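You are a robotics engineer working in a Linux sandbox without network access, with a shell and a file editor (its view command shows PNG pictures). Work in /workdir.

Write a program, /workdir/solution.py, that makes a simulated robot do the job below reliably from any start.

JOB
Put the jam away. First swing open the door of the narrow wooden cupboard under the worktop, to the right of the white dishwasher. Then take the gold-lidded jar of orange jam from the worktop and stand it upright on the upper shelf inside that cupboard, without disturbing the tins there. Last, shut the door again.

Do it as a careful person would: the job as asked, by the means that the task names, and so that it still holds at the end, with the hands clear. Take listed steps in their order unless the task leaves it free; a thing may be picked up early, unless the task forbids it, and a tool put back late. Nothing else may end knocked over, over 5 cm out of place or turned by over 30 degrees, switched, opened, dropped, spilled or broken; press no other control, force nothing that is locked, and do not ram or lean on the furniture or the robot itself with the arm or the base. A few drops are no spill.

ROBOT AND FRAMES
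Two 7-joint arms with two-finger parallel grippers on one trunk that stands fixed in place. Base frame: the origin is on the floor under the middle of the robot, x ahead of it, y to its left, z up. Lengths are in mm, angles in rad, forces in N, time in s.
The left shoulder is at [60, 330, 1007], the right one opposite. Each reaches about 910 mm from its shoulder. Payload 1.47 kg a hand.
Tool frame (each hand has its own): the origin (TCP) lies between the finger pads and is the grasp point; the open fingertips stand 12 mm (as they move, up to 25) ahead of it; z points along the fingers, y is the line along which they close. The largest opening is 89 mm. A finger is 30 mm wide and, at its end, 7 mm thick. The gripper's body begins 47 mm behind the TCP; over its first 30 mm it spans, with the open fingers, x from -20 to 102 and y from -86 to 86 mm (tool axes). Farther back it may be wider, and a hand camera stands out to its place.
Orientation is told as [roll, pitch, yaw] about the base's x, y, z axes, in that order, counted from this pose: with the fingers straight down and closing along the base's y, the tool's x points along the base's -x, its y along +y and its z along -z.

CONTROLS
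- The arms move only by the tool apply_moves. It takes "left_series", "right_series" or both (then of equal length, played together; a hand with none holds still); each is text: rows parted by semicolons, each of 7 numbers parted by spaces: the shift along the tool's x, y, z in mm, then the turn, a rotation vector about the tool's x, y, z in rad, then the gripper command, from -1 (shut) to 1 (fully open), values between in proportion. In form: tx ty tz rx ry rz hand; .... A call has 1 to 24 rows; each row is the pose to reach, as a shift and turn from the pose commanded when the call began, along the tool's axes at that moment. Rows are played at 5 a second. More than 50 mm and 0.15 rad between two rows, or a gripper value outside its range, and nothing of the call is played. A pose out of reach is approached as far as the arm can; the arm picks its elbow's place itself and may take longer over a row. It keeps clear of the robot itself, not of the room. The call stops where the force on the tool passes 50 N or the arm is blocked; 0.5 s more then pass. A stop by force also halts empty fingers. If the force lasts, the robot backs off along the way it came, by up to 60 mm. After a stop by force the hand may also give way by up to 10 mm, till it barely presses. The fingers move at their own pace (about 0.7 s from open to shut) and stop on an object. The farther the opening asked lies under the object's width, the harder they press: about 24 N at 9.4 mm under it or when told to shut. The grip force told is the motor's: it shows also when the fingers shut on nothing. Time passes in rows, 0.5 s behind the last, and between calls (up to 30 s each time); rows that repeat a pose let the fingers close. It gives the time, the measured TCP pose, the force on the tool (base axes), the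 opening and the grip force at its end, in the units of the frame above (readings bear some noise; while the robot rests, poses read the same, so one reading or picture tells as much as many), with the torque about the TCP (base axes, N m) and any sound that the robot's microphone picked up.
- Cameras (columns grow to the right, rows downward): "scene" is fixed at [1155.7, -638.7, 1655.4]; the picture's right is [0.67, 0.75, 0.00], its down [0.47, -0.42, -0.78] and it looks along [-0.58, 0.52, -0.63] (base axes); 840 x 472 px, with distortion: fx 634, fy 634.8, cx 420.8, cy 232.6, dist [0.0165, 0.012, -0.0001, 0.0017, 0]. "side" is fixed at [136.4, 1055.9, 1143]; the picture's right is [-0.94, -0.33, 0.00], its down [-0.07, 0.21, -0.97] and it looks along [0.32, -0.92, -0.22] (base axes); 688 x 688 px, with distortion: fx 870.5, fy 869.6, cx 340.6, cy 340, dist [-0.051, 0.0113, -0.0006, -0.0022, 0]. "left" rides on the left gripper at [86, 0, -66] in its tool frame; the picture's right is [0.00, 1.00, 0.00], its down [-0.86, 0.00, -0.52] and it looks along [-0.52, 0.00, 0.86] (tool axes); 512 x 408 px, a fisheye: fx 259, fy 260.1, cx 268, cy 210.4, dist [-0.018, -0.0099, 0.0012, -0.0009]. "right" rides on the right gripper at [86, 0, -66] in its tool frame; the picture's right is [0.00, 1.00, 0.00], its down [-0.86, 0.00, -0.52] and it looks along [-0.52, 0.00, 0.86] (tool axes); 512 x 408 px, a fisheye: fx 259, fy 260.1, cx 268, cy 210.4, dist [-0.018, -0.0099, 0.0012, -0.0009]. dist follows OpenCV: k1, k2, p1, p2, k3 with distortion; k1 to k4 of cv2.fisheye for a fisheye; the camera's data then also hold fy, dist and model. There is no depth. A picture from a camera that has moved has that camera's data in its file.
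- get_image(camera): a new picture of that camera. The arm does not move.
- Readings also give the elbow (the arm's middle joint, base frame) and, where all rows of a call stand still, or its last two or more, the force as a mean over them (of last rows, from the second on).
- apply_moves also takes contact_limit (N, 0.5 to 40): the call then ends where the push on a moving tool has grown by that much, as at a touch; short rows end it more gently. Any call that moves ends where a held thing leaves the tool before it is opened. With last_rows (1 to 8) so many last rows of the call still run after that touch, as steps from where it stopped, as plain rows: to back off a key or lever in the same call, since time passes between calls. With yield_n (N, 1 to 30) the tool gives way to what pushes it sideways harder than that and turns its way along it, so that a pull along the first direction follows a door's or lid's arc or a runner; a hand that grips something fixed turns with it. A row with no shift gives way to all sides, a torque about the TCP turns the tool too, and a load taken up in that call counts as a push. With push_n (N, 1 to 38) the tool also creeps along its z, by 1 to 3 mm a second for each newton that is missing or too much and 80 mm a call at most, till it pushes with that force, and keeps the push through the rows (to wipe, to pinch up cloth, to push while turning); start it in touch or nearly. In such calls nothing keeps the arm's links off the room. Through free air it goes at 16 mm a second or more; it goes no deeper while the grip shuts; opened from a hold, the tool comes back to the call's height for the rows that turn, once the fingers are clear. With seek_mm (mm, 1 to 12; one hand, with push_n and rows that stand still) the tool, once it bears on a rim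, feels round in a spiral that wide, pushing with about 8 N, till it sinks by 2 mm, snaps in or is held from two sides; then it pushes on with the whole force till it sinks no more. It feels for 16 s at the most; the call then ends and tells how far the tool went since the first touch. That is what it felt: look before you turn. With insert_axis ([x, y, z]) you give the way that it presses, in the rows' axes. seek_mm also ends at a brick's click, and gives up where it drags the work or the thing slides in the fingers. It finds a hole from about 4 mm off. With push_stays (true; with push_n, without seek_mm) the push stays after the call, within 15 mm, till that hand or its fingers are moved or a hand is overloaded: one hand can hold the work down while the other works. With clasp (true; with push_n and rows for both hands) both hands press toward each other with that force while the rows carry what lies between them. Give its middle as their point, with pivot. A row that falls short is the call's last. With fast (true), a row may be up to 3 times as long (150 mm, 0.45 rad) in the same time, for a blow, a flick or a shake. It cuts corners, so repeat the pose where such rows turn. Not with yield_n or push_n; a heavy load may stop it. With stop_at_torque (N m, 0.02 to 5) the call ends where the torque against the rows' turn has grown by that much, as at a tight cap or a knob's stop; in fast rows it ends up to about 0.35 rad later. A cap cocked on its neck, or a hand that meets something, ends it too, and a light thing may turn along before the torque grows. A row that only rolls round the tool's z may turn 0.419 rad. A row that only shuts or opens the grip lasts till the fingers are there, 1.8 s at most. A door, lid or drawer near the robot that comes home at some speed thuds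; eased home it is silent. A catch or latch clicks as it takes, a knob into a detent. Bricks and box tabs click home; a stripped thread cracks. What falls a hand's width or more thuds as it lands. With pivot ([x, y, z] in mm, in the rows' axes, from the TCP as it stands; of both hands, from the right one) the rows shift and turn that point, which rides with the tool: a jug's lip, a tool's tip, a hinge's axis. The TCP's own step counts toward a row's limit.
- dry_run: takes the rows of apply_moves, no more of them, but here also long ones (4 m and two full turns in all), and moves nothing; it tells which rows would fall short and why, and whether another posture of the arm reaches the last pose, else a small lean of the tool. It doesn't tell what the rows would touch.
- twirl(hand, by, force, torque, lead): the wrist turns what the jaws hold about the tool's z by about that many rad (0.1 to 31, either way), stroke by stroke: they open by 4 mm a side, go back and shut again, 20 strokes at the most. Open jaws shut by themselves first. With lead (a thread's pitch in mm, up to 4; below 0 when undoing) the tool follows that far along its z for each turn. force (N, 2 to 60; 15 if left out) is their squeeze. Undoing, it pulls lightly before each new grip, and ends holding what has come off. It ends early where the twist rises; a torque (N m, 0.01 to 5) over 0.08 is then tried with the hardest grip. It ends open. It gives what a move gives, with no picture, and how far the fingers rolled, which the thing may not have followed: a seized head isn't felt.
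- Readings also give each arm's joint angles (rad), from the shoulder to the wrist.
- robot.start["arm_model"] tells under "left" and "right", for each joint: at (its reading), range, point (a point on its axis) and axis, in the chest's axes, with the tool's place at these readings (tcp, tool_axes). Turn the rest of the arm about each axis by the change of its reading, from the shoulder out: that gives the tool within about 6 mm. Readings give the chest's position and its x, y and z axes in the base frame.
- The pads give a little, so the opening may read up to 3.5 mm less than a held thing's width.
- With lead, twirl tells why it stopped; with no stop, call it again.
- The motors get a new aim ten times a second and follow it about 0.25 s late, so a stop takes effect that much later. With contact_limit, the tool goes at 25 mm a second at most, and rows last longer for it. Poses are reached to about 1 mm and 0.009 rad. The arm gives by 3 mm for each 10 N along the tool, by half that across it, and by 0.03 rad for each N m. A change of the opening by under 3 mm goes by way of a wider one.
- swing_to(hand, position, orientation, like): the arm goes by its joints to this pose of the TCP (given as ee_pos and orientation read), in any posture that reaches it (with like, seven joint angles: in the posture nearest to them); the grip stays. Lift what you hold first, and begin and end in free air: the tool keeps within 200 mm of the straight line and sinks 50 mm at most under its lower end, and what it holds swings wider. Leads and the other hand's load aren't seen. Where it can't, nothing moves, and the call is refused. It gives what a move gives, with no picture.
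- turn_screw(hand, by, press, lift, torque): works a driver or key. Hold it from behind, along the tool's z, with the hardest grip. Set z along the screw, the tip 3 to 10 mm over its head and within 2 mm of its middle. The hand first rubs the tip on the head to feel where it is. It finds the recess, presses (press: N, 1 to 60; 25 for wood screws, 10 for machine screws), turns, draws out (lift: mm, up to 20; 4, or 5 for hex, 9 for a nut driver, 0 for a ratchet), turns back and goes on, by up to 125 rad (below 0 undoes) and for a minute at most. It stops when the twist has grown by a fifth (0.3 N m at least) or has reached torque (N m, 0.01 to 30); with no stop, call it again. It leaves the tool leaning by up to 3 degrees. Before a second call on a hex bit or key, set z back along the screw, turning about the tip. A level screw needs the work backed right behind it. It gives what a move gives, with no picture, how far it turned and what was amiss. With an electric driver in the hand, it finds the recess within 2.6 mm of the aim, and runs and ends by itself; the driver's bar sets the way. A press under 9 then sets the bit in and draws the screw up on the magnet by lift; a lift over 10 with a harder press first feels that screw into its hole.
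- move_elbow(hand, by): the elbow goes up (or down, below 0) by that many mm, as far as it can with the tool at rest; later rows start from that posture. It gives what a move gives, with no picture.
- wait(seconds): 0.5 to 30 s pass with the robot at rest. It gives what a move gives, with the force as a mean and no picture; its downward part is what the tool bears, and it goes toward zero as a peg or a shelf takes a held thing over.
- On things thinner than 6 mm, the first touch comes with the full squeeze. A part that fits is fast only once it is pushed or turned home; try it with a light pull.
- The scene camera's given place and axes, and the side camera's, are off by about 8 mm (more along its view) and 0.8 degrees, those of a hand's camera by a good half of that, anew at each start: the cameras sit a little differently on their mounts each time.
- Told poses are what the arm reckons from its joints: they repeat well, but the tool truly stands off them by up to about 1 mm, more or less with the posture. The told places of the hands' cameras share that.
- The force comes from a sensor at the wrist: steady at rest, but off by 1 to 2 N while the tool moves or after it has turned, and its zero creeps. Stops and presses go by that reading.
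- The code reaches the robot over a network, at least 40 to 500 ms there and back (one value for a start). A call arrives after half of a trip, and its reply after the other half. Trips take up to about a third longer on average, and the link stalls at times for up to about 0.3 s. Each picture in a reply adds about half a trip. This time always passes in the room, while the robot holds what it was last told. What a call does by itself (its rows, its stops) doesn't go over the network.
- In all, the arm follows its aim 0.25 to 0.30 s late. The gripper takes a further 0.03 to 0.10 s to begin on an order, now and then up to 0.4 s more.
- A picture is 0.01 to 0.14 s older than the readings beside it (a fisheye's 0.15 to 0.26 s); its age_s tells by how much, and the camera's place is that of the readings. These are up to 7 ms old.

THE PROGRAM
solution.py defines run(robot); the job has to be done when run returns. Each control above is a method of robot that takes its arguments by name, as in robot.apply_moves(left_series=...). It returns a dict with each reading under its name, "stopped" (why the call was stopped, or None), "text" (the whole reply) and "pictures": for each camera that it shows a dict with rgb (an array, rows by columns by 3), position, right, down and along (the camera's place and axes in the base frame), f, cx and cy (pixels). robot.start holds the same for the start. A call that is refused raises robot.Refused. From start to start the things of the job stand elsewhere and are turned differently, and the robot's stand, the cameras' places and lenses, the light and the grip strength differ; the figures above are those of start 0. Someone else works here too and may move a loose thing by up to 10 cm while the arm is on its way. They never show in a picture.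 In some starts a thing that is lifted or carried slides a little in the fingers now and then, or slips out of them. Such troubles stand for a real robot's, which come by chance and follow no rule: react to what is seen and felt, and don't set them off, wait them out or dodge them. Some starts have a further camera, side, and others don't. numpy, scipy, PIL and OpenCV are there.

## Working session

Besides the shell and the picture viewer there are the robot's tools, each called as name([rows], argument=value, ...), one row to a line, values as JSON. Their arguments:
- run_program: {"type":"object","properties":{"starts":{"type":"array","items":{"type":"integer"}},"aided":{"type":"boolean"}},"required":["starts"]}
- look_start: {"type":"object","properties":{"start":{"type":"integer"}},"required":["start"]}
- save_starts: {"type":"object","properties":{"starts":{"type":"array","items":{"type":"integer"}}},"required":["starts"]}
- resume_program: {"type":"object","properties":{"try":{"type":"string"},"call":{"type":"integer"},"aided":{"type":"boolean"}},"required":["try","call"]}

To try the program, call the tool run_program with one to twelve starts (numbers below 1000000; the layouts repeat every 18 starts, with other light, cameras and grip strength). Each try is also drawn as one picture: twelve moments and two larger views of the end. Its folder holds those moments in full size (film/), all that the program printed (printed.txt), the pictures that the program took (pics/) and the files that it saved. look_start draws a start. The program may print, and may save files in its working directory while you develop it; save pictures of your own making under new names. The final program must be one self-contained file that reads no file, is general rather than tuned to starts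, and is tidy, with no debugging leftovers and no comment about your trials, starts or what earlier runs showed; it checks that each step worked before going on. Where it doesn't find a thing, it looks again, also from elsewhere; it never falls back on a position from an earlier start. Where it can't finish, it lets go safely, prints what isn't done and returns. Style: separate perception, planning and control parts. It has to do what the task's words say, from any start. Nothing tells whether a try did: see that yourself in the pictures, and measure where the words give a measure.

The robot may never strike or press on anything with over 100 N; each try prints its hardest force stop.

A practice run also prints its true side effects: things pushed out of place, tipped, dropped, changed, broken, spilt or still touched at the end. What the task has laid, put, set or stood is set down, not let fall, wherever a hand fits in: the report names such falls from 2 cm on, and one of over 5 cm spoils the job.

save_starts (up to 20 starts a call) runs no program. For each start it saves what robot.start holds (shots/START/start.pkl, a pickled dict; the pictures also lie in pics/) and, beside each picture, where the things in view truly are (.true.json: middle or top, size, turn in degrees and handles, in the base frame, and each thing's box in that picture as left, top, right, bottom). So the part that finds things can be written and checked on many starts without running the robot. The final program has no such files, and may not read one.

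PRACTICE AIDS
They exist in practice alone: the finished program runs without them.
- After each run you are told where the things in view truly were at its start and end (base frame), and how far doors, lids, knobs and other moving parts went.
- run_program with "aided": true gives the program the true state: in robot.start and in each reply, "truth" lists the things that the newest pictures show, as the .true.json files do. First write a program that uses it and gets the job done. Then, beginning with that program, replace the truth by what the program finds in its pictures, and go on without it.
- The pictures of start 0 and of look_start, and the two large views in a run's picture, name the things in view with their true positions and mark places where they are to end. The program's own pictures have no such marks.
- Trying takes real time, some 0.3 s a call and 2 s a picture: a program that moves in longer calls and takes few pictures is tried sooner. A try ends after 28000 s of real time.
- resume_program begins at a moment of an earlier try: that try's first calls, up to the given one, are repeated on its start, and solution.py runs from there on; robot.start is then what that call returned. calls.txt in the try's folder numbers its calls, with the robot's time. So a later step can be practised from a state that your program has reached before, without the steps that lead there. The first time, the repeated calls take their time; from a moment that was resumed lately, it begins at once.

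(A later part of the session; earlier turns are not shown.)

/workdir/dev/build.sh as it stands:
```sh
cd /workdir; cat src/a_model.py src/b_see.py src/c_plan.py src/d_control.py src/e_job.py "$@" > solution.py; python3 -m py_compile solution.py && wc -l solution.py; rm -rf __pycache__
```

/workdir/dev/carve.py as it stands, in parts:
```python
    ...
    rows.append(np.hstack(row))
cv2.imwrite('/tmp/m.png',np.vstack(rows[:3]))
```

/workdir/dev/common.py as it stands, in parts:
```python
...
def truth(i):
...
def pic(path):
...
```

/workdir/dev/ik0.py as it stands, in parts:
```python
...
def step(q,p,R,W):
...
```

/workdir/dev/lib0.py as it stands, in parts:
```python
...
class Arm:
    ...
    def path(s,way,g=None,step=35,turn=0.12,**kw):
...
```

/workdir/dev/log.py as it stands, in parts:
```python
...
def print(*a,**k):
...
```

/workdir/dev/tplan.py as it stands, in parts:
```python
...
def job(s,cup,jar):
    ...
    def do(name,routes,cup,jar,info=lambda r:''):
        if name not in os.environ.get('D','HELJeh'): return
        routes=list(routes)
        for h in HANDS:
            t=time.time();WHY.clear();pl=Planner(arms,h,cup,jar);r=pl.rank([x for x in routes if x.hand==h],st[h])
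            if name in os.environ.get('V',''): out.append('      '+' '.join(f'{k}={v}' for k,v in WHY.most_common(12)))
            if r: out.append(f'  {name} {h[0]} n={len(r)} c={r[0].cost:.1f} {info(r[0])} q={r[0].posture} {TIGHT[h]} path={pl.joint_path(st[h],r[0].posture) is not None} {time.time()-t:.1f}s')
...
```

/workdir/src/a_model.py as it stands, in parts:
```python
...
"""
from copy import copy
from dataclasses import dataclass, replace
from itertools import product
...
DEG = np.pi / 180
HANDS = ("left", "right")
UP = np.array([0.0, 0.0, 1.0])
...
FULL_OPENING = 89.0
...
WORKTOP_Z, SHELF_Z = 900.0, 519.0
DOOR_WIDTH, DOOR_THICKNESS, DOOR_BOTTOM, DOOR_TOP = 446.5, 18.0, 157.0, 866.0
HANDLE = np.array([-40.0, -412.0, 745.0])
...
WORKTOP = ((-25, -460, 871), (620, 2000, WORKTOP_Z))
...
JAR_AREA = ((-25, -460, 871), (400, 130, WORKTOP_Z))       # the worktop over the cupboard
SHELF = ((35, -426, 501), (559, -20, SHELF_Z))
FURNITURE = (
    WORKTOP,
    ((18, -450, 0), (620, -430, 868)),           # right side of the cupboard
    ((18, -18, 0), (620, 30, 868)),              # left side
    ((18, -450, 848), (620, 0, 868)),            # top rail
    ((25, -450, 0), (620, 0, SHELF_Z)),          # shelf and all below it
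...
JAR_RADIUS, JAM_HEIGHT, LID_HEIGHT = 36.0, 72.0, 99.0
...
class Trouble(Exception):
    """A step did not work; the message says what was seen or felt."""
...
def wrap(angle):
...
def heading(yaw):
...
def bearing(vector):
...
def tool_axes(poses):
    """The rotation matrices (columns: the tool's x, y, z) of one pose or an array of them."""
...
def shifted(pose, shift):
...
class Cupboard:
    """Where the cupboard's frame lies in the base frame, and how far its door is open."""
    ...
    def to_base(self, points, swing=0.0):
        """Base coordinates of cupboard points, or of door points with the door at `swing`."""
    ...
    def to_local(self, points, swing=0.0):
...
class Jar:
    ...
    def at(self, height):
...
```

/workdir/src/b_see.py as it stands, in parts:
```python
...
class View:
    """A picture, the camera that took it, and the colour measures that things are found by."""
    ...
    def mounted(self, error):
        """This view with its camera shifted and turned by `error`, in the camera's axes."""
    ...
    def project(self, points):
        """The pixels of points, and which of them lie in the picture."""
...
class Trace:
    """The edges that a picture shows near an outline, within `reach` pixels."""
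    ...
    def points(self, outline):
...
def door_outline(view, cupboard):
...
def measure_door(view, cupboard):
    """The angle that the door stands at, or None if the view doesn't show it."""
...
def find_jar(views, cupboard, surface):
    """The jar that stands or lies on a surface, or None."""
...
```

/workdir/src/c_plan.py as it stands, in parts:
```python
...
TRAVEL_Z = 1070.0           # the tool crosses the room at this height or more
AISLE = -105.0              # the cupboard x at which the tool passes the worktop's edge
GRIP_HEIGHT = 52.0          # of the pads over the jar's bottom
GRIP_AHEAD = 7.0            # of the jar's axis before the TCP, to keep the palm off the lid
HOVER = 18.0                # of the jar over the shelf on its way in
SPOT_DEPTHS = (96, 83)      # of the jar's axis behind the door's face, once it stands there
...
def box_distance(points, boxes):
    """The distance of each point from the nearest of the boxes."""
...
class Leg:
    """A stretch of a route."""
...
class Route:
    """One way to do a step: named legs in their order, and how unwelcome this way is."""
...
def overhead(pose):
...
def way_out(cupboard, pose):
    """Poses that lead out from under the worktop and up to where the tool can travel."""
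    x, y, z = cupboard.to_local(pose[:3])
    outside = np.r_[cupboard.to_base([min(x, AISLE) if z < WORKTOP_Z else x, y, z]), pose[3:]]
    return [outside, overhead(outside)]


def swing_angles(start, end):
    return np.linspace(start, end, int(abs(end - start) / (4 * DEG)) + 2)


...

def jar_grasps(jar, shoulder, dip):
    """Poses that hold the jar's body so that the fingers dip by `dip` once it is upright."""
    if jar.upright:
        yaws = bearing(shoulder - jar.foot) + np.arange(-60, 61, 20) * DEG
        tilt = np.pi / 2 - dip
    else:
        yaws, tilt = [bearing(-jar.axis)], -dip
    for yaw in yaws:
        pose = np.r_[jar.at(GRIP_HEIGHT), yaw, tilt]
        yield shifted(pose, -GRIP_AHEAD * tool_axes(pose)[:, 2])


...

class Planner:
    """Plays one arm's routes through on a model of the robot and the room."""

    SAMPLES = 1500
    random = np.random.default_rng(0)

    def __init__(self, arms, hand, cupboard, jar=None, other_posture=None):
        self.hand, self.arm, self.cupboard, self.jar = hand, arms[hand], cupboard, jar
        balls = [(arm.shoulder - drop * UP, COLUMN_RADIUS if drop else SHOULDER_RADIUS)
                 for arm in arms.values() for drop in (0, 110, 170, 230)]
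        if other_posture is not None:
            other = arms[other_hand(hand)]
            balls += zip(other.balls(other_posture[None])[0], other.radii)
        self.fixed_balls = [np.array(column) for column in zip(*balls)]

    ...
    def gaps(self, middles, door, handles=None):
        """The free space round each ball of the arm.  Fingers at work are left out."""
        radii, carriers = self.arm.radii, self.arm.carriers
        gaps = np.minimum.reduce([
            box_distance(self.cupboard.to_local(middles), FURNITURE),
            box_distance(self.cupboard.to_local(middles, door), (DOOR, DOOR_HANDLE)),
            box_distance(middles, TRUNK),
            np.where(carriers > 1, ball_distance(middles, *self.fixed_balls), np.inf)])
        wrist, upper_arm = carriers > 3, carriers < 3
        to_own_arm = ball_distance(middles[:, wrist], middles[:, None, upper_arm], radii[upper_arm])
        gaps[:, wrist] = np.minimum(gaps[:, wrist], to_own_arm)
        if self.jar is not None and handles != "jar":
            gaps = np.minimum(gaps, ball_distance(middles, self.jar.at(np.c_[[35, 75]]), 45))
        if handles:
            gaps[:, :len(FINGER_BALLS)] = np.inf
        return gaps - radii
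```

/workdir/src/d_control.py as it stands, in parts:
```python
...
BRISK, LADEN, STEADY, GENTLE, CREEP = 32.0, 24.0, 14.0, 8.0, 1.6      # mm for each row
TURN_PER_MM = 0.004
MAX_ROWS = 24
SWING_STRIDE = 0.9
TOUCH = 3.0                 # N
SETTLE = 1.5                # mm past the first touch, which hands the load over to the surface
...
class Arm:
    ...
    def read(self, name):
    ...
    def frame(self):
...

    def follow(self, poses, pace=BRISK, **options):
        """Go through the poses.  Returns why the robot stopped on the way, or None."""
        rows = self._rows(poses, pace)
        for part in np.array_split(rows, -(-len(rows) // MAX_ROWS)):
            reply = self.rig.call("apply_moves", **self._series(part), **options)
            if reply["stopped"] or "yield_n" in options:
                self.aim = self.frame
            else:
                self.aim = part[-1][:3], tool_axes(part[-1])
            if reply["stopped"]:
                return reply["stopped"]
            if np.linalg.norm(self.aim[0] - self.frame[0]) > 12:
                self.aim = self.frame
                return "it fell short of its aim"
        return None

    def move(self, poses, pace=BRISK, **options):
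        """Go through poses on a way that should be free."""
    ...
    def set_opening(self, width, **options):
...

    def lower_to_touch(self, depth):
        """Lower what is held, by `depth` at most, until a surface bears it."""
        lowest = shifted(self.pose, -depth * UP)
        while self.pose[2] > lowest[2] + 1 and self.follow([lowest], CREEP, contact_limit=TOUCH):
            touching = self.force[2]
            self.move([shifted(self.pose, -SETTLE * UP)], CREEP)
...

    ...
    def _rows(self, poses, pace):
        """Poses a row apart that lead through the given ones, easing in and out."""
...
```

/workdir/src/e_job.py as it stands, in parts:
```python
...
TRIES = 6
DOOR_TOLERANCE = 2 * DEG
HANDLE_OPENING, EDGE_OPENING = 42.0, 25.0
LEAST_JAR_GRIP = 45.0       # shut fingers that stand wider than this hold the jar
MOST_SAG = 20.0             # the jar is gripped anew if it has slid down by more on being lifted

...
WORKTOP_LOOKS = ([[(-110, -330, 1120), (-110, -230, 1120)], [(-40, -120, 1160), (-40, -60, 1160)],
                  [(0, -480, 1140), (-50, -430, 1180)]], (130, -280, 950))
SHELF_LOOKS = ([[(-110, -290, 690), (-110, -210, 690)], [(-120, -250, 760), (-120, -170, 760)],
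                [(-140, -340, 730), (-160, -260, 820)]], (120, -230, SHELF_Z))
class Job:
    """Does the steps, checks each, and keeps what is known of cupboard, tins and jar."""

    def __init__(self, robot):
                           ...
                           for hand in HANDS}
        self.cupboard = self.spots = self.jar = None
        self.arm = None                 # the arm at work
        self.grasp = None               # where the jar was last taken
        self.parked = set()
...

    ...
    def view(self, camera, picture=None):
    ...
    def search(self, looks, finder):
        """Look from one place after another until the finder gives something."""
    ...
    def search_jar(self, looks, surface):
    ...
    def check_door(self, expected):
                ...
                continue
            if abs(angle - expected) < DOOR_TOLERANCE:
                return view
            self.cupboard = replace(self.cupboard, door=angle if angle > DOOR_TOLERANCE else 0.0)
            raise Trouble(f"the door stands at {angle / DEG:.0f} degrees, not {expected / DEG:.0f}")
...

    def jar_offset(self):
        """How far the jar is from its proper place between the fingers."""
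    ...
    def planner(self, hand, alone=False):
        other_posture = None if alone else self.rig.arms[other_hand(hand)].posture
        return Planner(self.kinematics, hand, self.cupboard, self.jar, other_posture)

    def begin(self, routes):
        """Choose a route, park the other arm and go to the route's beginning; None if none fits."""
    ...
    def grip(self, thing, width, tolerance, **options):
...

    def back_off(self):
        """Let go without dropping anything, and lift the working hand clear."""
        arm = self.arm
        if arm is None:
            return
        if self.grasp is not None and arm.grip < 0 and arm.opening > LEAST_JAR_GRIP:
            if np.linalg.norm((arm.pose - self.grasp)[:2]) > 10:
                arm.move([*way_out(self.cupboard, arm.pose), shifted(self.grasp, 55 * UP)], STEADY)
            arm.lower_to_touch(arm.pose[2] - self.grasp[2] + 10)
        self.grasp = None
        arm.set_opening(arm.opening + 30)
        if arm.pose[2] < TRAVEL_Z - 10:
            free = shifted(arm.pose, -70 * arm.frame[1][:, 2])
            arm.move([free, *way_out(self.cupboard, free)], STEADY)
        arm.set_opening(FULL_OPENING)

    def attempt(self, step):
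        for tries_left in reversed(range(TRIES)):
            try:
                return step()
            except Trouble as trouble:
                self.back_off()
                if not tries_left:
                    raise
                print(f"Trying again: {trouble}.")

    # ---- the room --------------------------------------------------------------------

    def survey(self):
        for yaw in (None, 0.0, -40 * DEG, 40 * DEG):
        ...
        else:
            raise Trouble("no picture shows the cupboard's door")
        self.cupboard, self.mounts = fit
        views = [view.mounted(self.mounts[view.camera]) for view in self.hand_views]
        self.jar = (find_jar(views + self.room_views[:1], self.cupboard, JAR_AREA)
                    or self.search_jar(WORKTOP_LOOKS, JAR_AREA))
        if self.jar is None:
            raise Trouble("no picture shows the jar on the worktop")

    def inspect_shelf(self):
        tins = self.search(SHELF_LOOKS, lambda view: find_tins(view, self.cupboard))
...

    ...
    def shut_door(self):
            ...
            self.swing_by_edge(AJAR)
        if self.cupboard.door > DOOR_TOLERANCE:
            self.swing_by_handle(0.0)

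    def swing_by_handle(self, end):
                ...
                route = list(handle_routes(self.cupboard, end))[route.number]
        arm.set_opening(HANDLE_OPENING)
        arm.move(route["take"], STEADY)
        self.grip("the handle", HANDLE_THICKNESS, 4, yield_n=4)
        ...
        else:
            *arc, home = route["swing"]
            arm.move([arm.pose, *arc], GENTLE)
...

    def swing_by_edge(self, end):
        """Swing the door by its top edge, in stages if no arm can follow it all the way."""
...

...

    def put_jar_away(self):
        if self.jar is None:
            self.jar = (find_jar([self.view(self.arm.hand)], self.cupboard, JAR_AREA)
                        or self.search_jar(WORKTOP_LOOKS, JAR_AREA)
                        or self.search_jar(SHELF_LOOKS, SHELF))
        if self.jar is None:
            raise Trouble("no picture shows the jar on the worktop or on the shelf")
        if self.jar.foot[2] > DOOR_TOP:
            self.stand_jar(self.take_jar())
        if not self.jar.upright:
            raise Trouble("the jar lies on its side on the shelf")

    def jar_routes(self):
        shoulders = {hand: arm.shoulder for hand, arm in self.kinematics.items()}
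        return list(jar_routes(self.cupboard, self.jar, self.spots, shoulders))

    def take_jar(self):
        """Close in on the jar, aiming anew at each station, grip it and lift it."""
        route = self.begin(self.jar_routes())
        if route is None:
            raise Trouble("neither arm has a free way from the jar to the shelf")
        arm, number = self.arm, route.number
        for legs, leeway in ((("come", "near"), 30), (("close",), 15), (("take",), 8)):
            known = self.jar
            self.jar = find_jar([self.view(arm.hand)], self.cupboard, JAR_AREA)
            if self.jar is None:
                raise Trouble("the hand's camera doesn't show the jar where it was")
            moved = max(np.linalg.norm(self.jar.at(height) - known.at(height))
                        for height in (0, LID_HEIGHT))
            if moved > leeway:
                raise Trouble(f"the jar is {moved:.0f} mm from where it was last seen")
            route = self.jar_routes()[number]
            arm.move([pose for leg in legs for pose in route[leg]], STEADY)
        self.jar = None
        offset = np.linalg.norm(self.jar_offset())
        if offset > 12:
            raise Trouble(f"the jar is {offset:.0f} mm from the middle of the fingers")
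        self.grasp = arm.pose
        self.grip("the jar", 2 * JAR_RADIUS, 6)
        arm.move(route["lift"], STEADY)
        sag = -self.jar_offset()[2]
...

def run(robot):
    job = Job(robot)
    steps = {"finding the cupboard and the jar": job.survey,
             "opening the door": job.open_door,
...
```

```bash
cd /workdir/dev && sed -i "s/^NAMES=.*/NAMES='f f f link link body body neck box cam stalk j7 j7b w1 w2 strut fa1 fa2 fa3 kn1 kn2 el1 el2 el3 ua1 ua2 ua3'.split()/" tplan.py && export OMP_NUM_THREADS=1 && (D=HEABLJh python3 tplan.py 0 2 4 7 8 9 11 > /tmp/p1.txt 2>&1 & D=HEABLJh python3 tplan.py 12 13 14 15 16 17 > /tmp/p2.txt 2>&1; wait); cat /tmp/p1.txt /tmp/p2.txt | sed -e 's/q=\[[^]]*\]//' -e 's/path=True//' -e 's/  */ /g' | grep -v "^ [AB] r\|^ h " | cut -c1-150
```

```text
0 H l n=70 c=5.5 [ 0. 0. -50.] box=25 sl=0.32 tr=5 1.2s
 H r n=220 c=5.6 [ 0. 0. -50.] box=25 sl=0.62 tr=6 1.4s
 A l n=478 c=1.2 sl=0.51 tr=3 2.1s
 B l n=292 c=1.1 sl=0.40 tr=3 2.2s
 E l n=269 c=1.6 sl=0.41 tr=4 1.8s
 E r n=15 c=3.3 sl=0.30 tr=7 1.4s
 L l n=484 c=0.7 sl=0.82 tr=2 1.5s
 L r n=459 c=0.9 sl=0.48 tr=2 1.5s
 J r n=55 c=10.8 [ -6. 0. 0. 30. 77. -325. 5.] link=19 sl=0.29 tr=8 1.8s
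2 H l n=104 c=5.1 [ 0. 0. -50.] box=25 sl=0.67 tr=6 1.1s
 H r n=213 c=5.6 [ 0. 0. -50.] box=25 sl=0.46 tr=6 1.2s
 A l n=428 c=1.2 sl=0.61 tr=3 1.1s
 B l n=261 c=1.2 sl=0.47 tr=3 1.0s
 E l n=216 c=3.0 sl=0.28 tr=4 1.2s
 E r n=156 c=1.3 sl=0.73 tr=4 1.2s
 L l n=376 c=0.8 sl=0.78 tr=2 1.2s
 L r n=445 c=0.7 sl=0.48 tr=2 1.1s
 J l n=35 c=10.8 [ 37. 25. 0. 30. 77. -325. 5.] link=19 sl=0.28 tr=8 2.0s
 J r n=34 c=10.1 [ 27. 0. 0. 30. 77. -325. 5.] link=19 sl=0.36 tr=12 2.1s
4 H l n=4 c=12.6 [ 0. -30. -40.] link=23 body=13 body=16 box=12 sl=0.28 tr=7 1.5s
 H r n=293 c=6.0 [-15. -15. -50.] body=24 box=23 sl=0.66 tr=4 2.1s
 A l n=350 c=1.1 sl=0.45 tr=3 1.7s
 B l n=211 c=1.4 sl=0.43 tr=3 1.3s
 E l n=166 c=1.8 sl=0.43 tr=4 1.6s
 L l n=214 c=1.2 sl=0.78 tr=3 1.3s
 L r n=321 c=0.8 sl=0.40 tr=2 1.4s
 J l n=7 c=15.1 [ 22. -15. -15. 30. 77. -343. 5.] link=16 sl=0.23 tr=13 1.7s
 J r n=42 c=12.7 [ -2. -25. 0. 30. 90. -335. 5.] link=9 sl=0.34 tr=7 1.7s
7 H r n=150 c=6.4 [-15. -15. -50.] body=24 box=23 sl=0.53 tr=5 1.3s
 B l n=226 c=1.4 sl=0.82 tr=3 1.3s
 L l n=356 c=0.7 sl=0.44 tr=2 1.4s
 L r n=439 c=1.0 sl=0.49 tr=2 1.8s
 J r n=84 c=11.1 [ 8. 25. 0. 30. 77. -325. 5.] link=19 sl=0.28 tr=10 2.0s
8 H l n=4 c=12.5 [-15. -30. -40.] link=23 body=13 body=18 box=12 sl=0.24 tr=7 1.0s
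 H r n=120 c=8.3 [-15. -15. -50.] body=24 box=23 sl=0.71 tr=5 1.3s
 A l n=306 c=1.2 sl=0.38 tr=3 1.2s
 B l n=187 c=1.4 sl=0.47 tr=3 0.9s
 E l n=210 c=1.8 sl=0.39 tr=4 1.1s
 L l n=94 c=1.5 sl=0.58 tr=4 1.0s
 L r n=366 c=0.8 sl=0.51 tr=2 1.4s
 J l n=1 c=17.7 [ -7. -15. -15. 30. 77. -343. 5.] link=16 sl=0.09 tr=12 1.7s
 J r n=58 c=12.5 [ 16. 0. 0. 30. 90. -335. 5.] link=9 sl=0.34 tr=6 1.5s
9 H l n=129 c=5.0 [ 0. 0. -50.] box=25 sl=0.51 tr=5 1.0s
 H r n=205 c=5.9 [-15. -15. -50.] body=24 box=23 sl=0.56 tr=5 1.2s
 A l n=462 c=1.2 sl=0.48 tr=3 1.2s
 B l n=234 c=1.5 sl=0.44 tr=3 1.4s
 E l n=211 c=3.0 sl=0.27 tr=5 1.3s
 E r n=157 c=1.6 sl=0.40 tr=4 1.4s
 L l n=398 c=0.7 sl=0.79 tr=2 1.6s
 L r n=305 c=0.8 sl=0.50 tr=2 1.2s
 J l n=28 c=9.8 [ 1. 0. 0. 30. 77. -325. 5.] link=19 sl=0.32 tr=7 1.4s
 J r n=52 c=9.6 [ -1. 0. 0. 30. 77. -325. 5.] link=19 sl=0.38 tr=8 1.5s
11 H l n=80 c=5.3 [ 0. 0. -50.] box=25 sl=0.54 tr=5 0.9s
 H r n=192 c=5.8 [-15. -15. -50.] body=24 box=23 sl=0.57 tr=5 1.1s
 A l n=444 c=1.2 sl=0.49 tr=3 1.5s
 B l n=257 c=1.2 sl=0.47 tr=3 1.4s
 E l n=212 c=2.8 sl=0.27 tr=5 1.3s
 E r n=160 c=1.4 sl=0.64 tr=4 1.1s
 L l n=458 c=0.8 sl=0.74 tr=2 1.2s
 L r n=439 c=0.7 sl=0.50 tr=2 1.2s
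 J l n=10 c=10.3 [ 31. 25. 0. 30. 77. -325. 5.] link=19 sl=0.32 tr=7 1.4s
 J r n=51 c=10.8 [ 50. 25. 0. 30. 77. -325. 5.] link=19 sl=0.35 tr=9 1.5s
12 H r n=309 c=4.5 [ 0. 0. -50.] box=25 sl=0.37 tr=7 1.7s
 B l n=223 c=1.3 sl=0.83 tr=3 1.2s
 L l n=340 c=0.8 sl=0.41 tr=2 1.1s
 L r n=492 c=0.9 sl=0.40 tr=2 1.1s
 J r n=112 c=9.5 [ 15. 0. 0. 30. 77. -325. 5.] link=19 sl=0.44 tr=8 2.0s
13 H r n=198 c=5.5 [ 0. 0. -50.] box=25 sl=0.51 tr=5 1.3s
 A l n=164 c=2.7 sl=0.76 tr=3 1.0s
 B l n=377 c=1.4 sl=0.47 tr=3 1.1s
 E l n=100 c=3.2 sl=0.48 tr=4 1.4s
 E r n=83 c=1.8 sl=0.80 tr=4 1.8s
 L l n=444 c=0.7 sl=0.43 tr=2 2.0s
 L r n=446 c=0.9 sl=0.39 tr=2 2.0s
 J r n=50 c=10.7 [ -3. 0. 0. 30. 77. -325. 5.] link=19 sl=0.31 tr=9 2.6s
14 H l n=3 c=15.6 [-30. -15. -40.] link=23 body=13 body=18 box=12 sl=0.34 tr=14 1.5s
 H r n=128 c=7.5 [-15. -15. -50.] link=19 body=24 box=23 sl=0.51 tr=5 1.8s
 A l n=349 c=1.1 sl=0.43 tr=3 1.8s
 B l n=206 c=1.4 sl=0.38 tr=3 1.2s
 E l n=170 c=1.8 sl=0.40 tr=4 1.1s
 L l n=146 c=1.1 sl=0.82 tr=3 1.2s
 L r n=303 c=0.9 sl=0.51 tr=2 1.3s
 J l n=3 c=16.0 [ -14. -15. -15. 30. 77. -343. 5.] link=16 w1=17 sl=0.45 tr=11 1.5s
 J r n=18 c=14.0 [ -14. -40. -15. 30. 77. -343. 5.] link=16 sl=0.50 tr=7 1.2s
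15 H l n=24 c=10.7 [-15. 0. -50.] link=25 body=24 box=23 w1=21 sl=0.21 tr=8 0.9s
 H r n=68 c=7.1 [-15. -15. -50.] link=25 box=25 sl=0.36 tr=5 0.8s
 A l n=391 c=1.1 sl=0.46 tr=3 1.0s
 B l n=259 c=1.3 sl=0.52 tr=3 1.4s
 E l n=192 c=1.7 sl=0.52 tr=4 1.9s
 L l n=242 c=0.9 sl=0.39 tr=3 1.6s
 L r n=210 c=1.2 sl=0.40 tr=2 1.4s
 J l n=3 c=13.9 [ 4. 25. 0. 30. 77. -325. 5.] link=19 j7b=24 sl=0.14 tr=12 1.7s
 J r n=25 c=14.2 [ -2. -40. -15. 30. 77. -343. 5.] link=16 sl=0.27 tr=9 1.3s
16 H r n=231 c=4.7 [ 0. 0. -50.] box=25 sl=0.34 tr=6 1.4s
 A l n=161 c=2.6 sl=0.79 tr=3 1.0s
 B l n=343 c=1.6 sl=0.48 tr=3 1.3s
 E l n=115 c=3.1 sl=0.74 tr=4 0.9s
 E r n=74 c=1.8 sl=0.64 tr=4 1.1s
 L l n=368 c=0.7 sl=0.41 tr=2 1.5s
 L r n=418 c=0.9 sl=0.54 tr=2 2.1s
 J r n=49 c=10.2 [ -5. 0. 0. 30. 77. -325. 5.] link=19 sl=0.40 tr=9 2.7s
17 H l n=7 c=11.2 [ 0. -30. -50.] body=23 box=22 sl=0.12 tr=8 0.9s
 H r n=292 c=6.1 [-15. -15. -50.] body=24 box=23 sl=0.67 tr=5 1.5s
 A l n=350 c=1.1 sl=0.46 tr=3 1.1s
 B l n=243 c=1.4 sl=0.43 tr=3 1.1s
 E l n=203 c=1.7 sl=0.43 tr=4 1.1s
 L l n=200 c=1.2 sl=0.78 tr=3 1.1s
 L r n=339 c=0.8 sl=0.39 tr=2 1.0s
 J l n=16 c=13.7 [ 0. -25. 0. 30. 77. -325. 5.] link=19 w1=15 sl=0.30 tr=15 1.2s
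 J r n=64 c=10.5 [ 35. 0. 0. 30. 77. -325. 5.] link=19 sl=0.38 tr=8 1.4s
```

```bash
cd /workdir && python3 - <<'E'
def edit(p,pairs):
    s=open(p).read()
    for a,b in pairs:
        if isinstance(a,tuple): a=s[s.index(a[0]):s.index(a[1])]
        assert s.count(a)==1,a
        s=s.replace(a,b)
    open(p,'w').write(s)
open('dev/ed.py','w').write('''def edit(p,pairs):
    s=open(p).read()
    for a,b in pairs:
        if isinstance(a,tuple):
            i=s.index(a[0]); a=s[i:s.index(a[1],i)]
        assert s.count(a)==1,a
        s=s.replace(a,b)
    open(p,'w').write(s)
''')
edit('src/a_model.py',[
("from copy import copy\n","from contextlib import suppress\nfrom copy import copy\n"),
("SHELF = ((35","JAR_SPACE = ((-25, -460, 871), (400, 130, 1006))           # all that a jar there could fill\nSHELF = ((35"),
])
edit('src/c_plan.py',[
("GRIP_HEIGHT = 52.0 ","DOORWAY_Z = 720.0           # the height at which it turns from there into the cupboard\nGRIP_HEIGHT = 52.0 "),
("HOVER = 18.0  ","LIFT = 48.0                 # of the jar over the worktop on its way out\nHOVER = 18.0  "),
(("    x, y, z = cupboard.to_local(pose[:3])\n","def swing_angles"),
'''    x, y, z = cupboard.to_local(pose[:3])
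    if z < WORKTOP_Z:
        pose = np.r_[cupboard.to_base([min(x, AISLE), y, max(z, DOORWAY_Z)]), pose[3:]]
    return [pose, overhead(pose)]


'''),
(("def jar_grasps(","class Planner"),
'''def holding_jar(middle, yaw, tilt):
    pose = np.r_[middle, yaw, tilt]
    return shifted(pose, -GRIP_AHEAD * tool_axes(pose)[:, 2])


def jar_pickups(jar, shoulder, dip):
    """Legs that take the jar by its body and hold it upright, the fingers dipping by `dip`."""
    middle, facing, tilt = jar.at(GRIP_HEIGHT), bearing(shoulder - jar.foot), np.pi / 2 - dip
    for yaw in facing + np.arange(-60, 61, 20) * DEG:
        if jar.upright:
            grasp = holding_jar(middle, yaw, tilt)
            near, close = (shifted(grasp, back * heading(yaw) + rise * UP)
                           for back, rise in ((90, 50), (54, 20)))
            lift = [shifted(grasp, LIFT * UP)]
        else:
            grasp = holding_jar(middle, yaw + wrap(bearing(-jar.axis) - yaw), -dip)
            near, close = shifted(grasp, 95 * UP), shifted(grasp, 60 * UP)
            raised = np.r_[middle[:2], WORKTOP_Z + GRIP_HEIGHT + LIFT]
            lift = [holding_jar(raised, *turn) for turn in (grasp[3:], (yaw, -dip), (yaw, tilt))]
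        yield {"come": Leg([overhead(near)]), "near": Leg([near], "jar"),
               "close": Leg([close], "jar"), "take": Leg([grasp], "jar"), "lift": Leg(lift, "jar")}


def jar_routes(cupboard, jar, spots, shoulders):
    """Ways to take the jar and stand it on one of the spots: (x, y, skew of the hand, cost)."""
    for hand, dip in product(shoulders, np.array([20, 30]) * DEG):
        for pickup, (x, y, skew, cost), extra in product(
                jar_pickups(jar, shoulders[hand], dip), spots, np.array([-25, 0, 25]) * DEG):
            _, _, height, yaw, tilt = pickup["lift"].poses[-1]
            yaw += wrap(cupboard.yaw + skew + np.pi - yaw)
            stand = holding_jar(cupboard.to_base([x, y, SHELF_Z + GRIP_HEIGHT]), yaw, tilt)
            hover = shifted(stand, HOVER * UP)
            mouth = shifted(hover, (x + 25) / np.cos(skew) * heading(yaw) + 25 * UP)
            lane = cupboard.to_local(mouth[:3])[1]
            low, high = (np.r_[cupboard.to_base([AISLE, lane, z]), yaw + extra, tilt]
                         for z in (DOORWAY_Z, height))
            yield Route(hand, {**pickup,
                               "carry": Leg([high, low, mouth], "jar"),
                               "enter": Leg([hover], "jar"),
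                               "stand": Leg([stand], "jar"),
                               "free": Leg([mouth], "jar"),
                               "leave": Leg([low, overhead(high)], "jar")},
                        cost=cost + 3 * dip + abs(extra))


'''),
('''cupboard, jar=None, other_posture=None):
        self.hand, self.arm, self.cupboard, self.jar = hand, arms[hand], cupboard, jar''',
'''cupboard, other_posture=None):
        self.hand, self.arm, self.cupboard = hand, arms[hand], cupboard'''),
('''        gaps = np.minimum.reduce([
            box_distance(self.cupboard.to_local(middles), FURNITURE),''','''        room = FURNITURE if handles == "jar" else (*FURNITURE, JAR_SPACE)
        gaps = np.minimum.reduce([
            box_distance(self.cupboard.to_local(middles), room),'''),
(('        if self.jar is not None and handles','        if handles:\n'),''),
])
edit('src/d_control.py',[
("MAX_ROWS = 24\n","MAX_ROWS, CARRY_ROWS = 24, 6\n"),
("TOUCH = 3.0  ","SLIP = 4.0                  # mm by which the fingers close if the jar's body has left them\nTOUCH = 3.0  "),
('''    def follow(self, poses, pace=BRISK, **options):
        """Go through the poses.  Returns why the robot stopped on the way, or None."""
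        rows = self._rows(poses, pace)
        for part in np.array_split(rows, -(-len(rows) // MAX_ROWS)):
''','''    def follow(self, poses, pace=BRISK, feel_grip=False, **options):
        """Go through the poses.  Returns why the arm stopped on the way, or None."""
        rows, opening = self._rows(poses, pace), self.opening
        for part in np.array_split(rows, -(-len(rows) // (CARRY_ROWS if feel_grip else MAX_ROWS))):
'''),
('''                return "it fell short of its aim"
''','''                return "it fell short of its aim"
            if feel_grip and opening - self.opening > SLIP:
                return f"what it holds slipped, and the fingers closed to {self.opening:.0f} mm"
'''),
])
edit('src/e_job.py',[
("MOST_SAG = 20.0             # the jar is gripped anew if it has slid down by more on being lifted",
 "MOST_SLIDE = 20.0           # the jar is gripped anew if it is farther from its place in the fingers"),
("self.cupboard = self.spots = self.jar = None","self.cupboard = self.spots = None"),
("keeps what is known of cupboard, tins and jar","keeps what is known of the cupboard"),
("# where the jar was last taken","# where the jar was taken, until it is let go"),
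("self.cupboard, self.jar, other_posture)","self.cupboard, other_posture)"),
(('    def back_off(self):','    # ---- the room'),
'''    def back_off(self):
        """Let go without dropping anything, and lift the working hand clear."""
        arm = self.arm
        if self.grasp is not None and arm.opening > LEAST_JAR_GRIP:
            self.set_jar_down()
        self.grasp = None
        arm.set_opening(arm.opening + 30)
        if arm.pose[2] < TRAVEL_Z - 10:
            free = shifted(arm.pose, -70 * arm.frame[1][:, 2])
            arm.move([free, *way_out(self.cupboard, free)], STEADY)
        arm.set_opening(FULL_OPENING)

    def recover(self):
        for _ in range(3):
            with suppress(Trouble):
                return self.back_off()
        raise Trouble(f"the {self.arm.hand} hand can't get clear")

    def attempt(self, step):
        for tries_left in reversed(range(TRIES)):
            try:
                return step()
            except Trouble as trouble:
                print(f"Backing off: {trouble}.")
                self.recover()
                if not tries_left:
                    raise

'''),
("        self.arm = None                 # the arm at work","        self.arm = self.rig.arms[HANDS[0]]      # the arm at work"),
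("        self.grasp = None               # where","        self.grasp = None                       # where"),
(('            if fit:\n                break','    def inspect_shelf'),
'''            if fit:
                self.cupboard, self.mounts = fit
                return
        raise Trouble("no picture shows the cupboard's door")

'''),
(('    def put_jar_away','def run(robot)'),
'''    def put_jar_away(self):
        jar = find_jar([self.view(self.arm.hand)], self.cupboard, JAR_AREA)
        if jar is None or not jar.upright:
            jar = self.search_jar(WORKTOP_LOOKS, JAR_AREA)
        if jar is not None:
            jar = self.stand_jar(self.take_jar(jar))
        jar = jar or self.search_jar(SHELF_LOOKS, SHELF)
        if jar is None:
            raise Trouble("no picture shows the jar on the worktop or on the shelf")
        if not jar.upright:
            raise Trouble("the jar lies on its side on the shelf")
        if self.cupboard.to_local(jar.foot)[0] < DOOR_THICKNESS + JAR_RADIUS:
            raise Trouble("the jar stands in the door's way")

    def take_jar(self, jar):
        """Close in on the jar, aiming anew at each station, grip it and lift it."""
        shoulders = {hand: arm.shoulder for hand, arm in self.kinematics.items()}
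        route = self.begin(jar_routes(self.cupboard, jar, self.spots, shoulders))
        if route is None:
            raise Trouble("neither arm has a free way from the jar to the shelf")
        arm, number = self.arm, route.number
        for legs, leeway in ((("come", "near"), 30), (("close",), 15), (("take",), 8)):
            known, jar = jar, find_jar([self.view(arm.hand)], self.cupboard, JAR_AREA)
            if jar is None:
                raise Trouble("the hand's camera doesn't show the jar where it was")
            moved = max(np.linalg.norm(jar.at(height) - known.at(height))
                        for height in (GRIP_HEIGHT, LID_HEIGHT))
            if moved > leeway:
                raise Trouble(f"the jar is {moved:.0f} mm from where it was last seen")
            route = list(jar_routes(self.cupboard, jar, self.spots, shoulders))[number]
            arm.move([pose for leg in legs for pose in route[leg]], STEADY)
        self.grip("the jar", 2 * JAR_RADIUS, 6)
        self.grasp = arm.pose
        arm.move(route["lift"], STEADY, feel_grip=True)
        slide = np.linalg.norm(self.jar_offset())
        if slide > MOST_SLIDE:
            raise Trouble(f"the jar is {slide:.0f} mm from its place between the fingers")
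        return route

    def stand_jar(self, route):
        """Carry the jar into the cupboard and set it down; return it as it is then seen there."""
        arm = self.arm
        high, low, mouth = route["carry"]
        arm.move([high], STEADY, feel_grip=True)
        arm.move([low, mouth], LADEN, feel_grip=True)
        sag = -self.jar_offset()[2]
        arm.move([shifted(pose, sag * UP) for pose in (mouth, *route["enter"])], STEADY,
                 feel_grip=True)
        self.set_jar_down()
        arm.move(route["free"], STEADY)
        jar = find_jar([self.view(arm.hand)], self.cupboard, SHELF)
        arm.move(route["leave"])
        return jar

    def set_jar_down(self):
        """Stand the held jar on what is under it or, with nothing there, where it was taken."""
        arm = self.arm
        x, _, z = self.cupboard.to_local(arm.pose[:3])
        (edge, _, _), (_, _, level) = SHELF if z < WORKTOP_Z else WORKTOP
        if x < edge + JAR_RADIUS - GRIP_AHEAD:
            above = shifted(self.grasp, 65 * UP)
            arm.move([way_out(self.cupboard, arm.pose)[0]], STEADY)
            arm.move([np.r_[arm.pose[:2], above[2], arm.pose[3:]], above], STEADY)
            level = WORKTOP_Z
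        arm.lower_to_touch(level + JAR_RADIUS - 5)
        arm.set_opening(FULL_OPENING)
        self.grasp = None


'''),
('"finding the cupboard and the jar"','"finding the cupboard"'),
])
edit('src/d_control.py',[
('''    def lower_to_touch(self, depth):
        """Lower what is held, by `depth` at most, until a surface bears it."""
        lowest = shifted(self.pose, -depth * UP)
        while self.pose[2] > lowest[2] + 1 and''','''    def lower_to_touch(self, least_z):
        """Lower what is held until a surface bears it."""
        lowest = np.r_[self.pose[:2], least_z, self.pose[3:]]
        while self.pose[2] > least_z + 1 and'''),
])
edit('dev/tplan.py',[("Planner(arms,h,cup,jar)","Planner(arms,h,cup)")])
E
sh dev/build.sh dev/log.py
cat > dev/replay.py <<'E'
"""Pictures of a logged run with tool frames, mounts, cupboard and truth."""
import sys,re,glob; sys.path.insert(0,'/workdir/dev')
from common import pic
exec(''.join(open(f'/workdir/src/{n}.py').read() for n in ('a_model','b_see','c_plan')))
np.set_printoptions(precision=1,suppress=True,linewidth=200)
def mkview(path,mounts):
    cam=path.rsplit('_',1)[1][:-4]; c=pic(path); tool=None
    if cam in HANDS:
        A=np.array([c['right'],c['down'],c['along']]); a=np.arcsin(0.515)
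        M=np.array([[0,1,0],[-np.cos(a),0,-np.sin(a)],[-np.sin(a),0,np.cos(a)]])
        T=A.T@M; tool=(np.array(c['position'])-T@[86,0,-66],T)
    return View(cam,c,tool).mounted(np.array(mounts.get(cam,np.zeros(6))))
def shots(run):
    fs=[f for f in sorted(glob.glob(run+'/pics/*.png')) if '/000_' not in f]; out=[];phase=None;cup=None;mounts={}
    for l in open(run+'/log.txt'):
        if l.startswith('=='): phase=l.split()[1]
        if l.startswith('-> fit_cupboard ('):
            c,mounts=eval(l[16:]);cup=Cupboard(*c)
        if 'get_image' in l and 'REFUSED' not in l:
            d=re.search(r'door=([-\d.]+)',l);j=re.search(r'jar=(\[.*?\]),(\d+)',l)
            out.append(dict(path=fs[len(out)],phase=phase,cup=cup,mounts=mounts,door=d and float(d[1]),jar=j and np.array(eval(j[1])),tilt=j and int(j[2]),use=None))
        elif l.startswith('->') and out and out[-1]['use'] is None: out[-1]['use']=l.split()[1]; out[-1]['said']=l[3:].strip()
    return out
def show(path,outs,scale=2,reach=4):
    im=cv2.resize(cv2.imread(path),None,fx=scale,fy=scale,interpolation=cv2.INTER_CUBIC)
    for o in outs:
        t=Trace(o,reach); px,_=o.view.project(t.points(o))
        for p,e,f in zip(px,t.expected,t.found):
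            if e: cv2.circle(im,tuple(((p+.5)*scale).astype(int)),2,(0,255,0) if f else (0,0,255),-1)
    return im
E
cat > dev/t12.py <<'E'
exec(open('dev/replay.py').read())
ims=[]
for run,k in (('runs/010_start35',-1),('runs/009_start30',0)):
    s=shots(run)[k]; v=mkview(s['path'],s['mounts']); a=measure_door(v,s['cup']); print(a/DEG,s['said'])
    ims.append(show(s['path'],[door_outline(v,replace(s['cup'],door=a))])[:520])
cv2.imwrite('/tmp/m.png',np.vstack(ims))
E
OMP_NUM_THREADS=1 python3 dev/t12.py
```

```text
1351 solution.py
1.7423820621869652 measure_door 1.7
0.9413352116987869 measure_door 1.0
```

View /tmp/m.png

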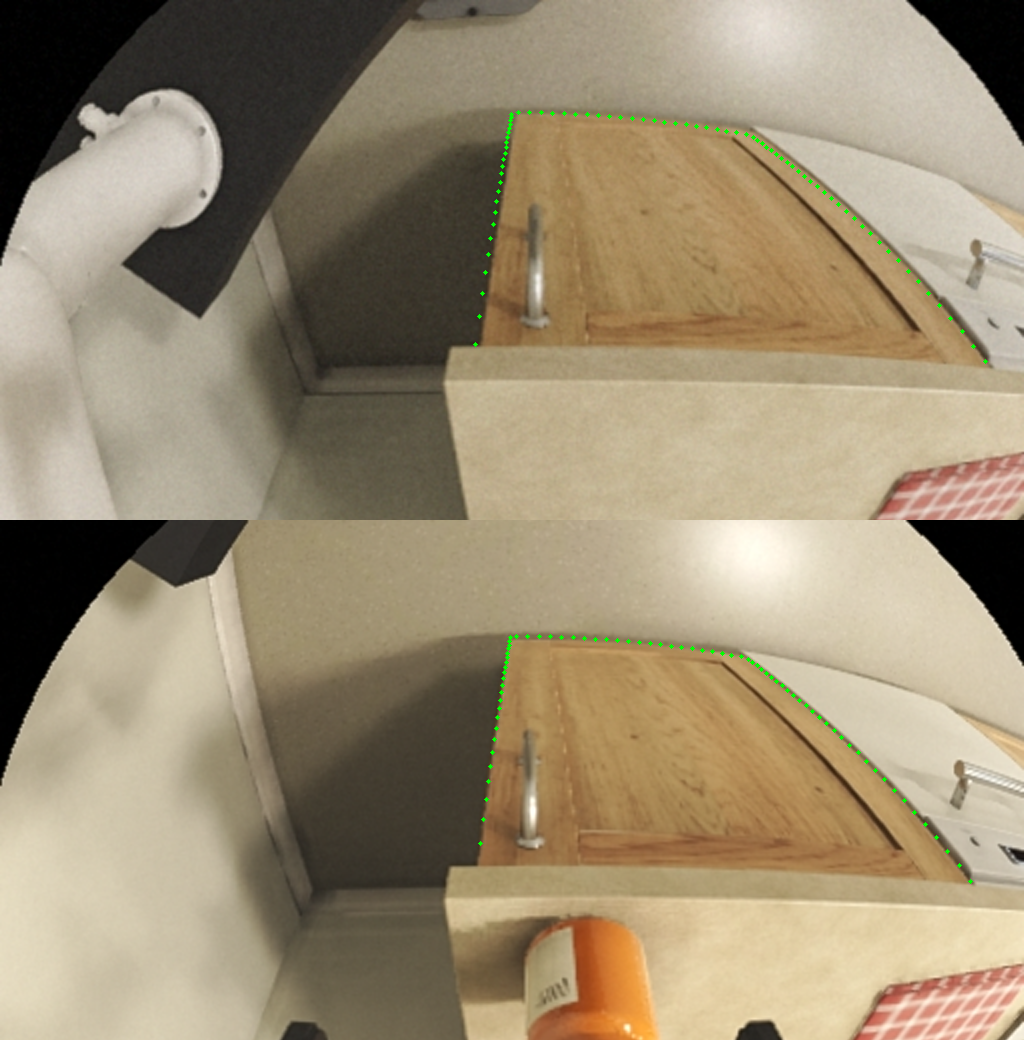

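```bash
cd /workdir && cat > dev/t13.py <<'E'
exec(open('dev/replay.py').read())
for run in sorted(sys.argv[1:]):
    S=shots(run); c=S[-1]['cup']
    L=[l for l in open(run+'/log.txt') if ' apply ' in l and re.search(r'op 1[012]\.\d',l)]
    l=L[-1]; p=eval(re.search(r'(\[.*?\])',l)[1]); p0=eval(re.search(r'(\[.*?\])',L[0])[1])
    print(run[5:],c.to_local(p0)-HANDLE+[6,0,0],c.to_local(p)-HANDLE+[6,0,0],'stopped' in l,re.search(r'F (\[.*?\])',l)[1],re.findall(r"\{.*\}",''.join(L[-3:])))
E
python3 dev/t13.py runs/009* runs/010*
```

```text
009_start18 [-0.4  0.  -0.3] [0.3 1.4 0.7] True [-0.3, -0.6, 1.1] ["{'heard': 'click'}"]
009_start20 [-0.   2.5  0.2] [0.9 2.5 0.4] True [0.0, 0.1, 0.4] ["{'heard': 'click'}"]
009_start25 [ 0.4 -0.4 -0.1] [ 1.3 -0.5  0.1] True [0.1, 0.2, 0.1] ["{'heard': 'click'}"]
009_start29 [0.1 0.6 0.3] [0.5 0.5 0.3] True [0.4, 3.3, 2.2] ["{'heard': 'click'}"]
009_start30 [-0.1  0.3  0.1] [0.1 0.4 0.1] True [1.5, 2.4, -0.2] ["{'heard': 'click'}"]
009_start34 [-0.2  0.3 -0.3] [0.5 0.1 0. ] True [0.0, 0.4, 0.0] ["{'heard': 'click'}"]
010_start19 [0.  0.8 0.2] [-1.9  1.8  0.3] True [-0.2, 1.8, 3.1] ["{'heard': 'click'}"]
010_start21 [ 0.1 -0.2 -0.3] [1.8 1.8 0.7] True [-0.2, 0.3, -0.2] ["{'heard': 'click'}"]
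010_start22 [0.4 0.9 0.5] [ 0.1  0.8 -0.2] True [1.7, 1.1, 0.0] ["{'heard': 'click'}"]
010_start23 [-0.1  1.5  0. ] [ 1.2  1.3 -0.5] True [-0.1, 0.2, 0.3] ["{'heard': 'click'}"]
010_start24 [ 0.4  0.3 -0.3] [1.5 1.5 1. ] True [0.1, 0.2, 0.1] ["{'heard': 'click'}"]
010_start26 [ 0.5  0.5 -0.1] [ 1.1  0.5 -0.3] True [0.7, 0.6, 0.2] ["{'heard': 'click'}"]
010_start27 [ 0.3 -0.   0.1] [ 1.3 -0.1  0.3] True [-0.6, -1.3, 0.2] ["{'heard': 'click'}"]
010_start28 [0.  0.5 0.2] [0.9 1.8 0.6] True [0.1, 1.0, 0.2] ["{'heard': 'click'}"]
010_start31 [-0.1  0.6 -0.3] [-0.6  0.3 -0.1] True [-0.6, 0.7, 0.0] ["{'heard': 'click'}"]
010_start32 [-0.   0.7  0.2] [ 2.   0.3 -0.2] True [0.4, 0.6, 0.1] ["{'heard': 'click'}"]
010_start33 [-0.1 -0.1  0.1] [0.3 1.4 0.6] True [-0.1, 0.0, 0.4] ["{'heard': 'click'}"]
010_start35 [0.5 1.2 0.4] [1.5 1.2 0.2] True [0.7, -0.1, 0.0] ["{'heard': 'click'}"]
```

```bash
cd /workdir && python3 - <<'E'
exec(open('dev/ed.py').read())
edit('src/e_job.py',[
("DOOR_TOLERANCE = 2 * DEG\n","DOOR_TOLERANCE = 2 * DEG\nCATCH = 4 * DEG             # a door nearer home than this is pulled shut by its catch\n"),
('''            if abs(angle - expected) < DOOR_TOLERANCE:
''','''            angle = angle if angle > CATCH else 0.0
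            if abs(angle - expected) < DOOR_TOLERANCE:
'''),
("door=angle if angle > DOOR_TOLERANCE else 0.0)","door=angle)"),
('''        if self.cupboard.door > DOOR_TOLERANCE:
            self.swing_by_handle(0.0)''','''        self.swing_by_handle(0.0)'''),
(('            *arc, home = route','        arm.set_opening(HANDLE_OPENING)\n        arm.move(route["free"]'),'''            self.ease_home(route["swing"])
'''),
('''    def swing_by_edge(self, end):''','''    def ease_home(self, arc):
        """Shut the held door along the arc, creeping at the end until it meets its frame."""
        arm, home, inward = self.arm, arc[-1], heading(self.cupboard.yaw)
        arm.move([arm.pose, *arc[:-1]], GENTLE)
        arm.follow([home, shifted(home, 8 * inward)], CREEP, contact_limit=8)
        missing = (home - arm.pose)[:3] @ inward
        if missing > 7:
            raise Trouble(f"the door stopped {missing:.0f} mm short of its frame")

    def swing_by_edge(self, end):'''),
])
E
sh dev/build.sh dev/log.py
```

```text
1359 solution.py
```

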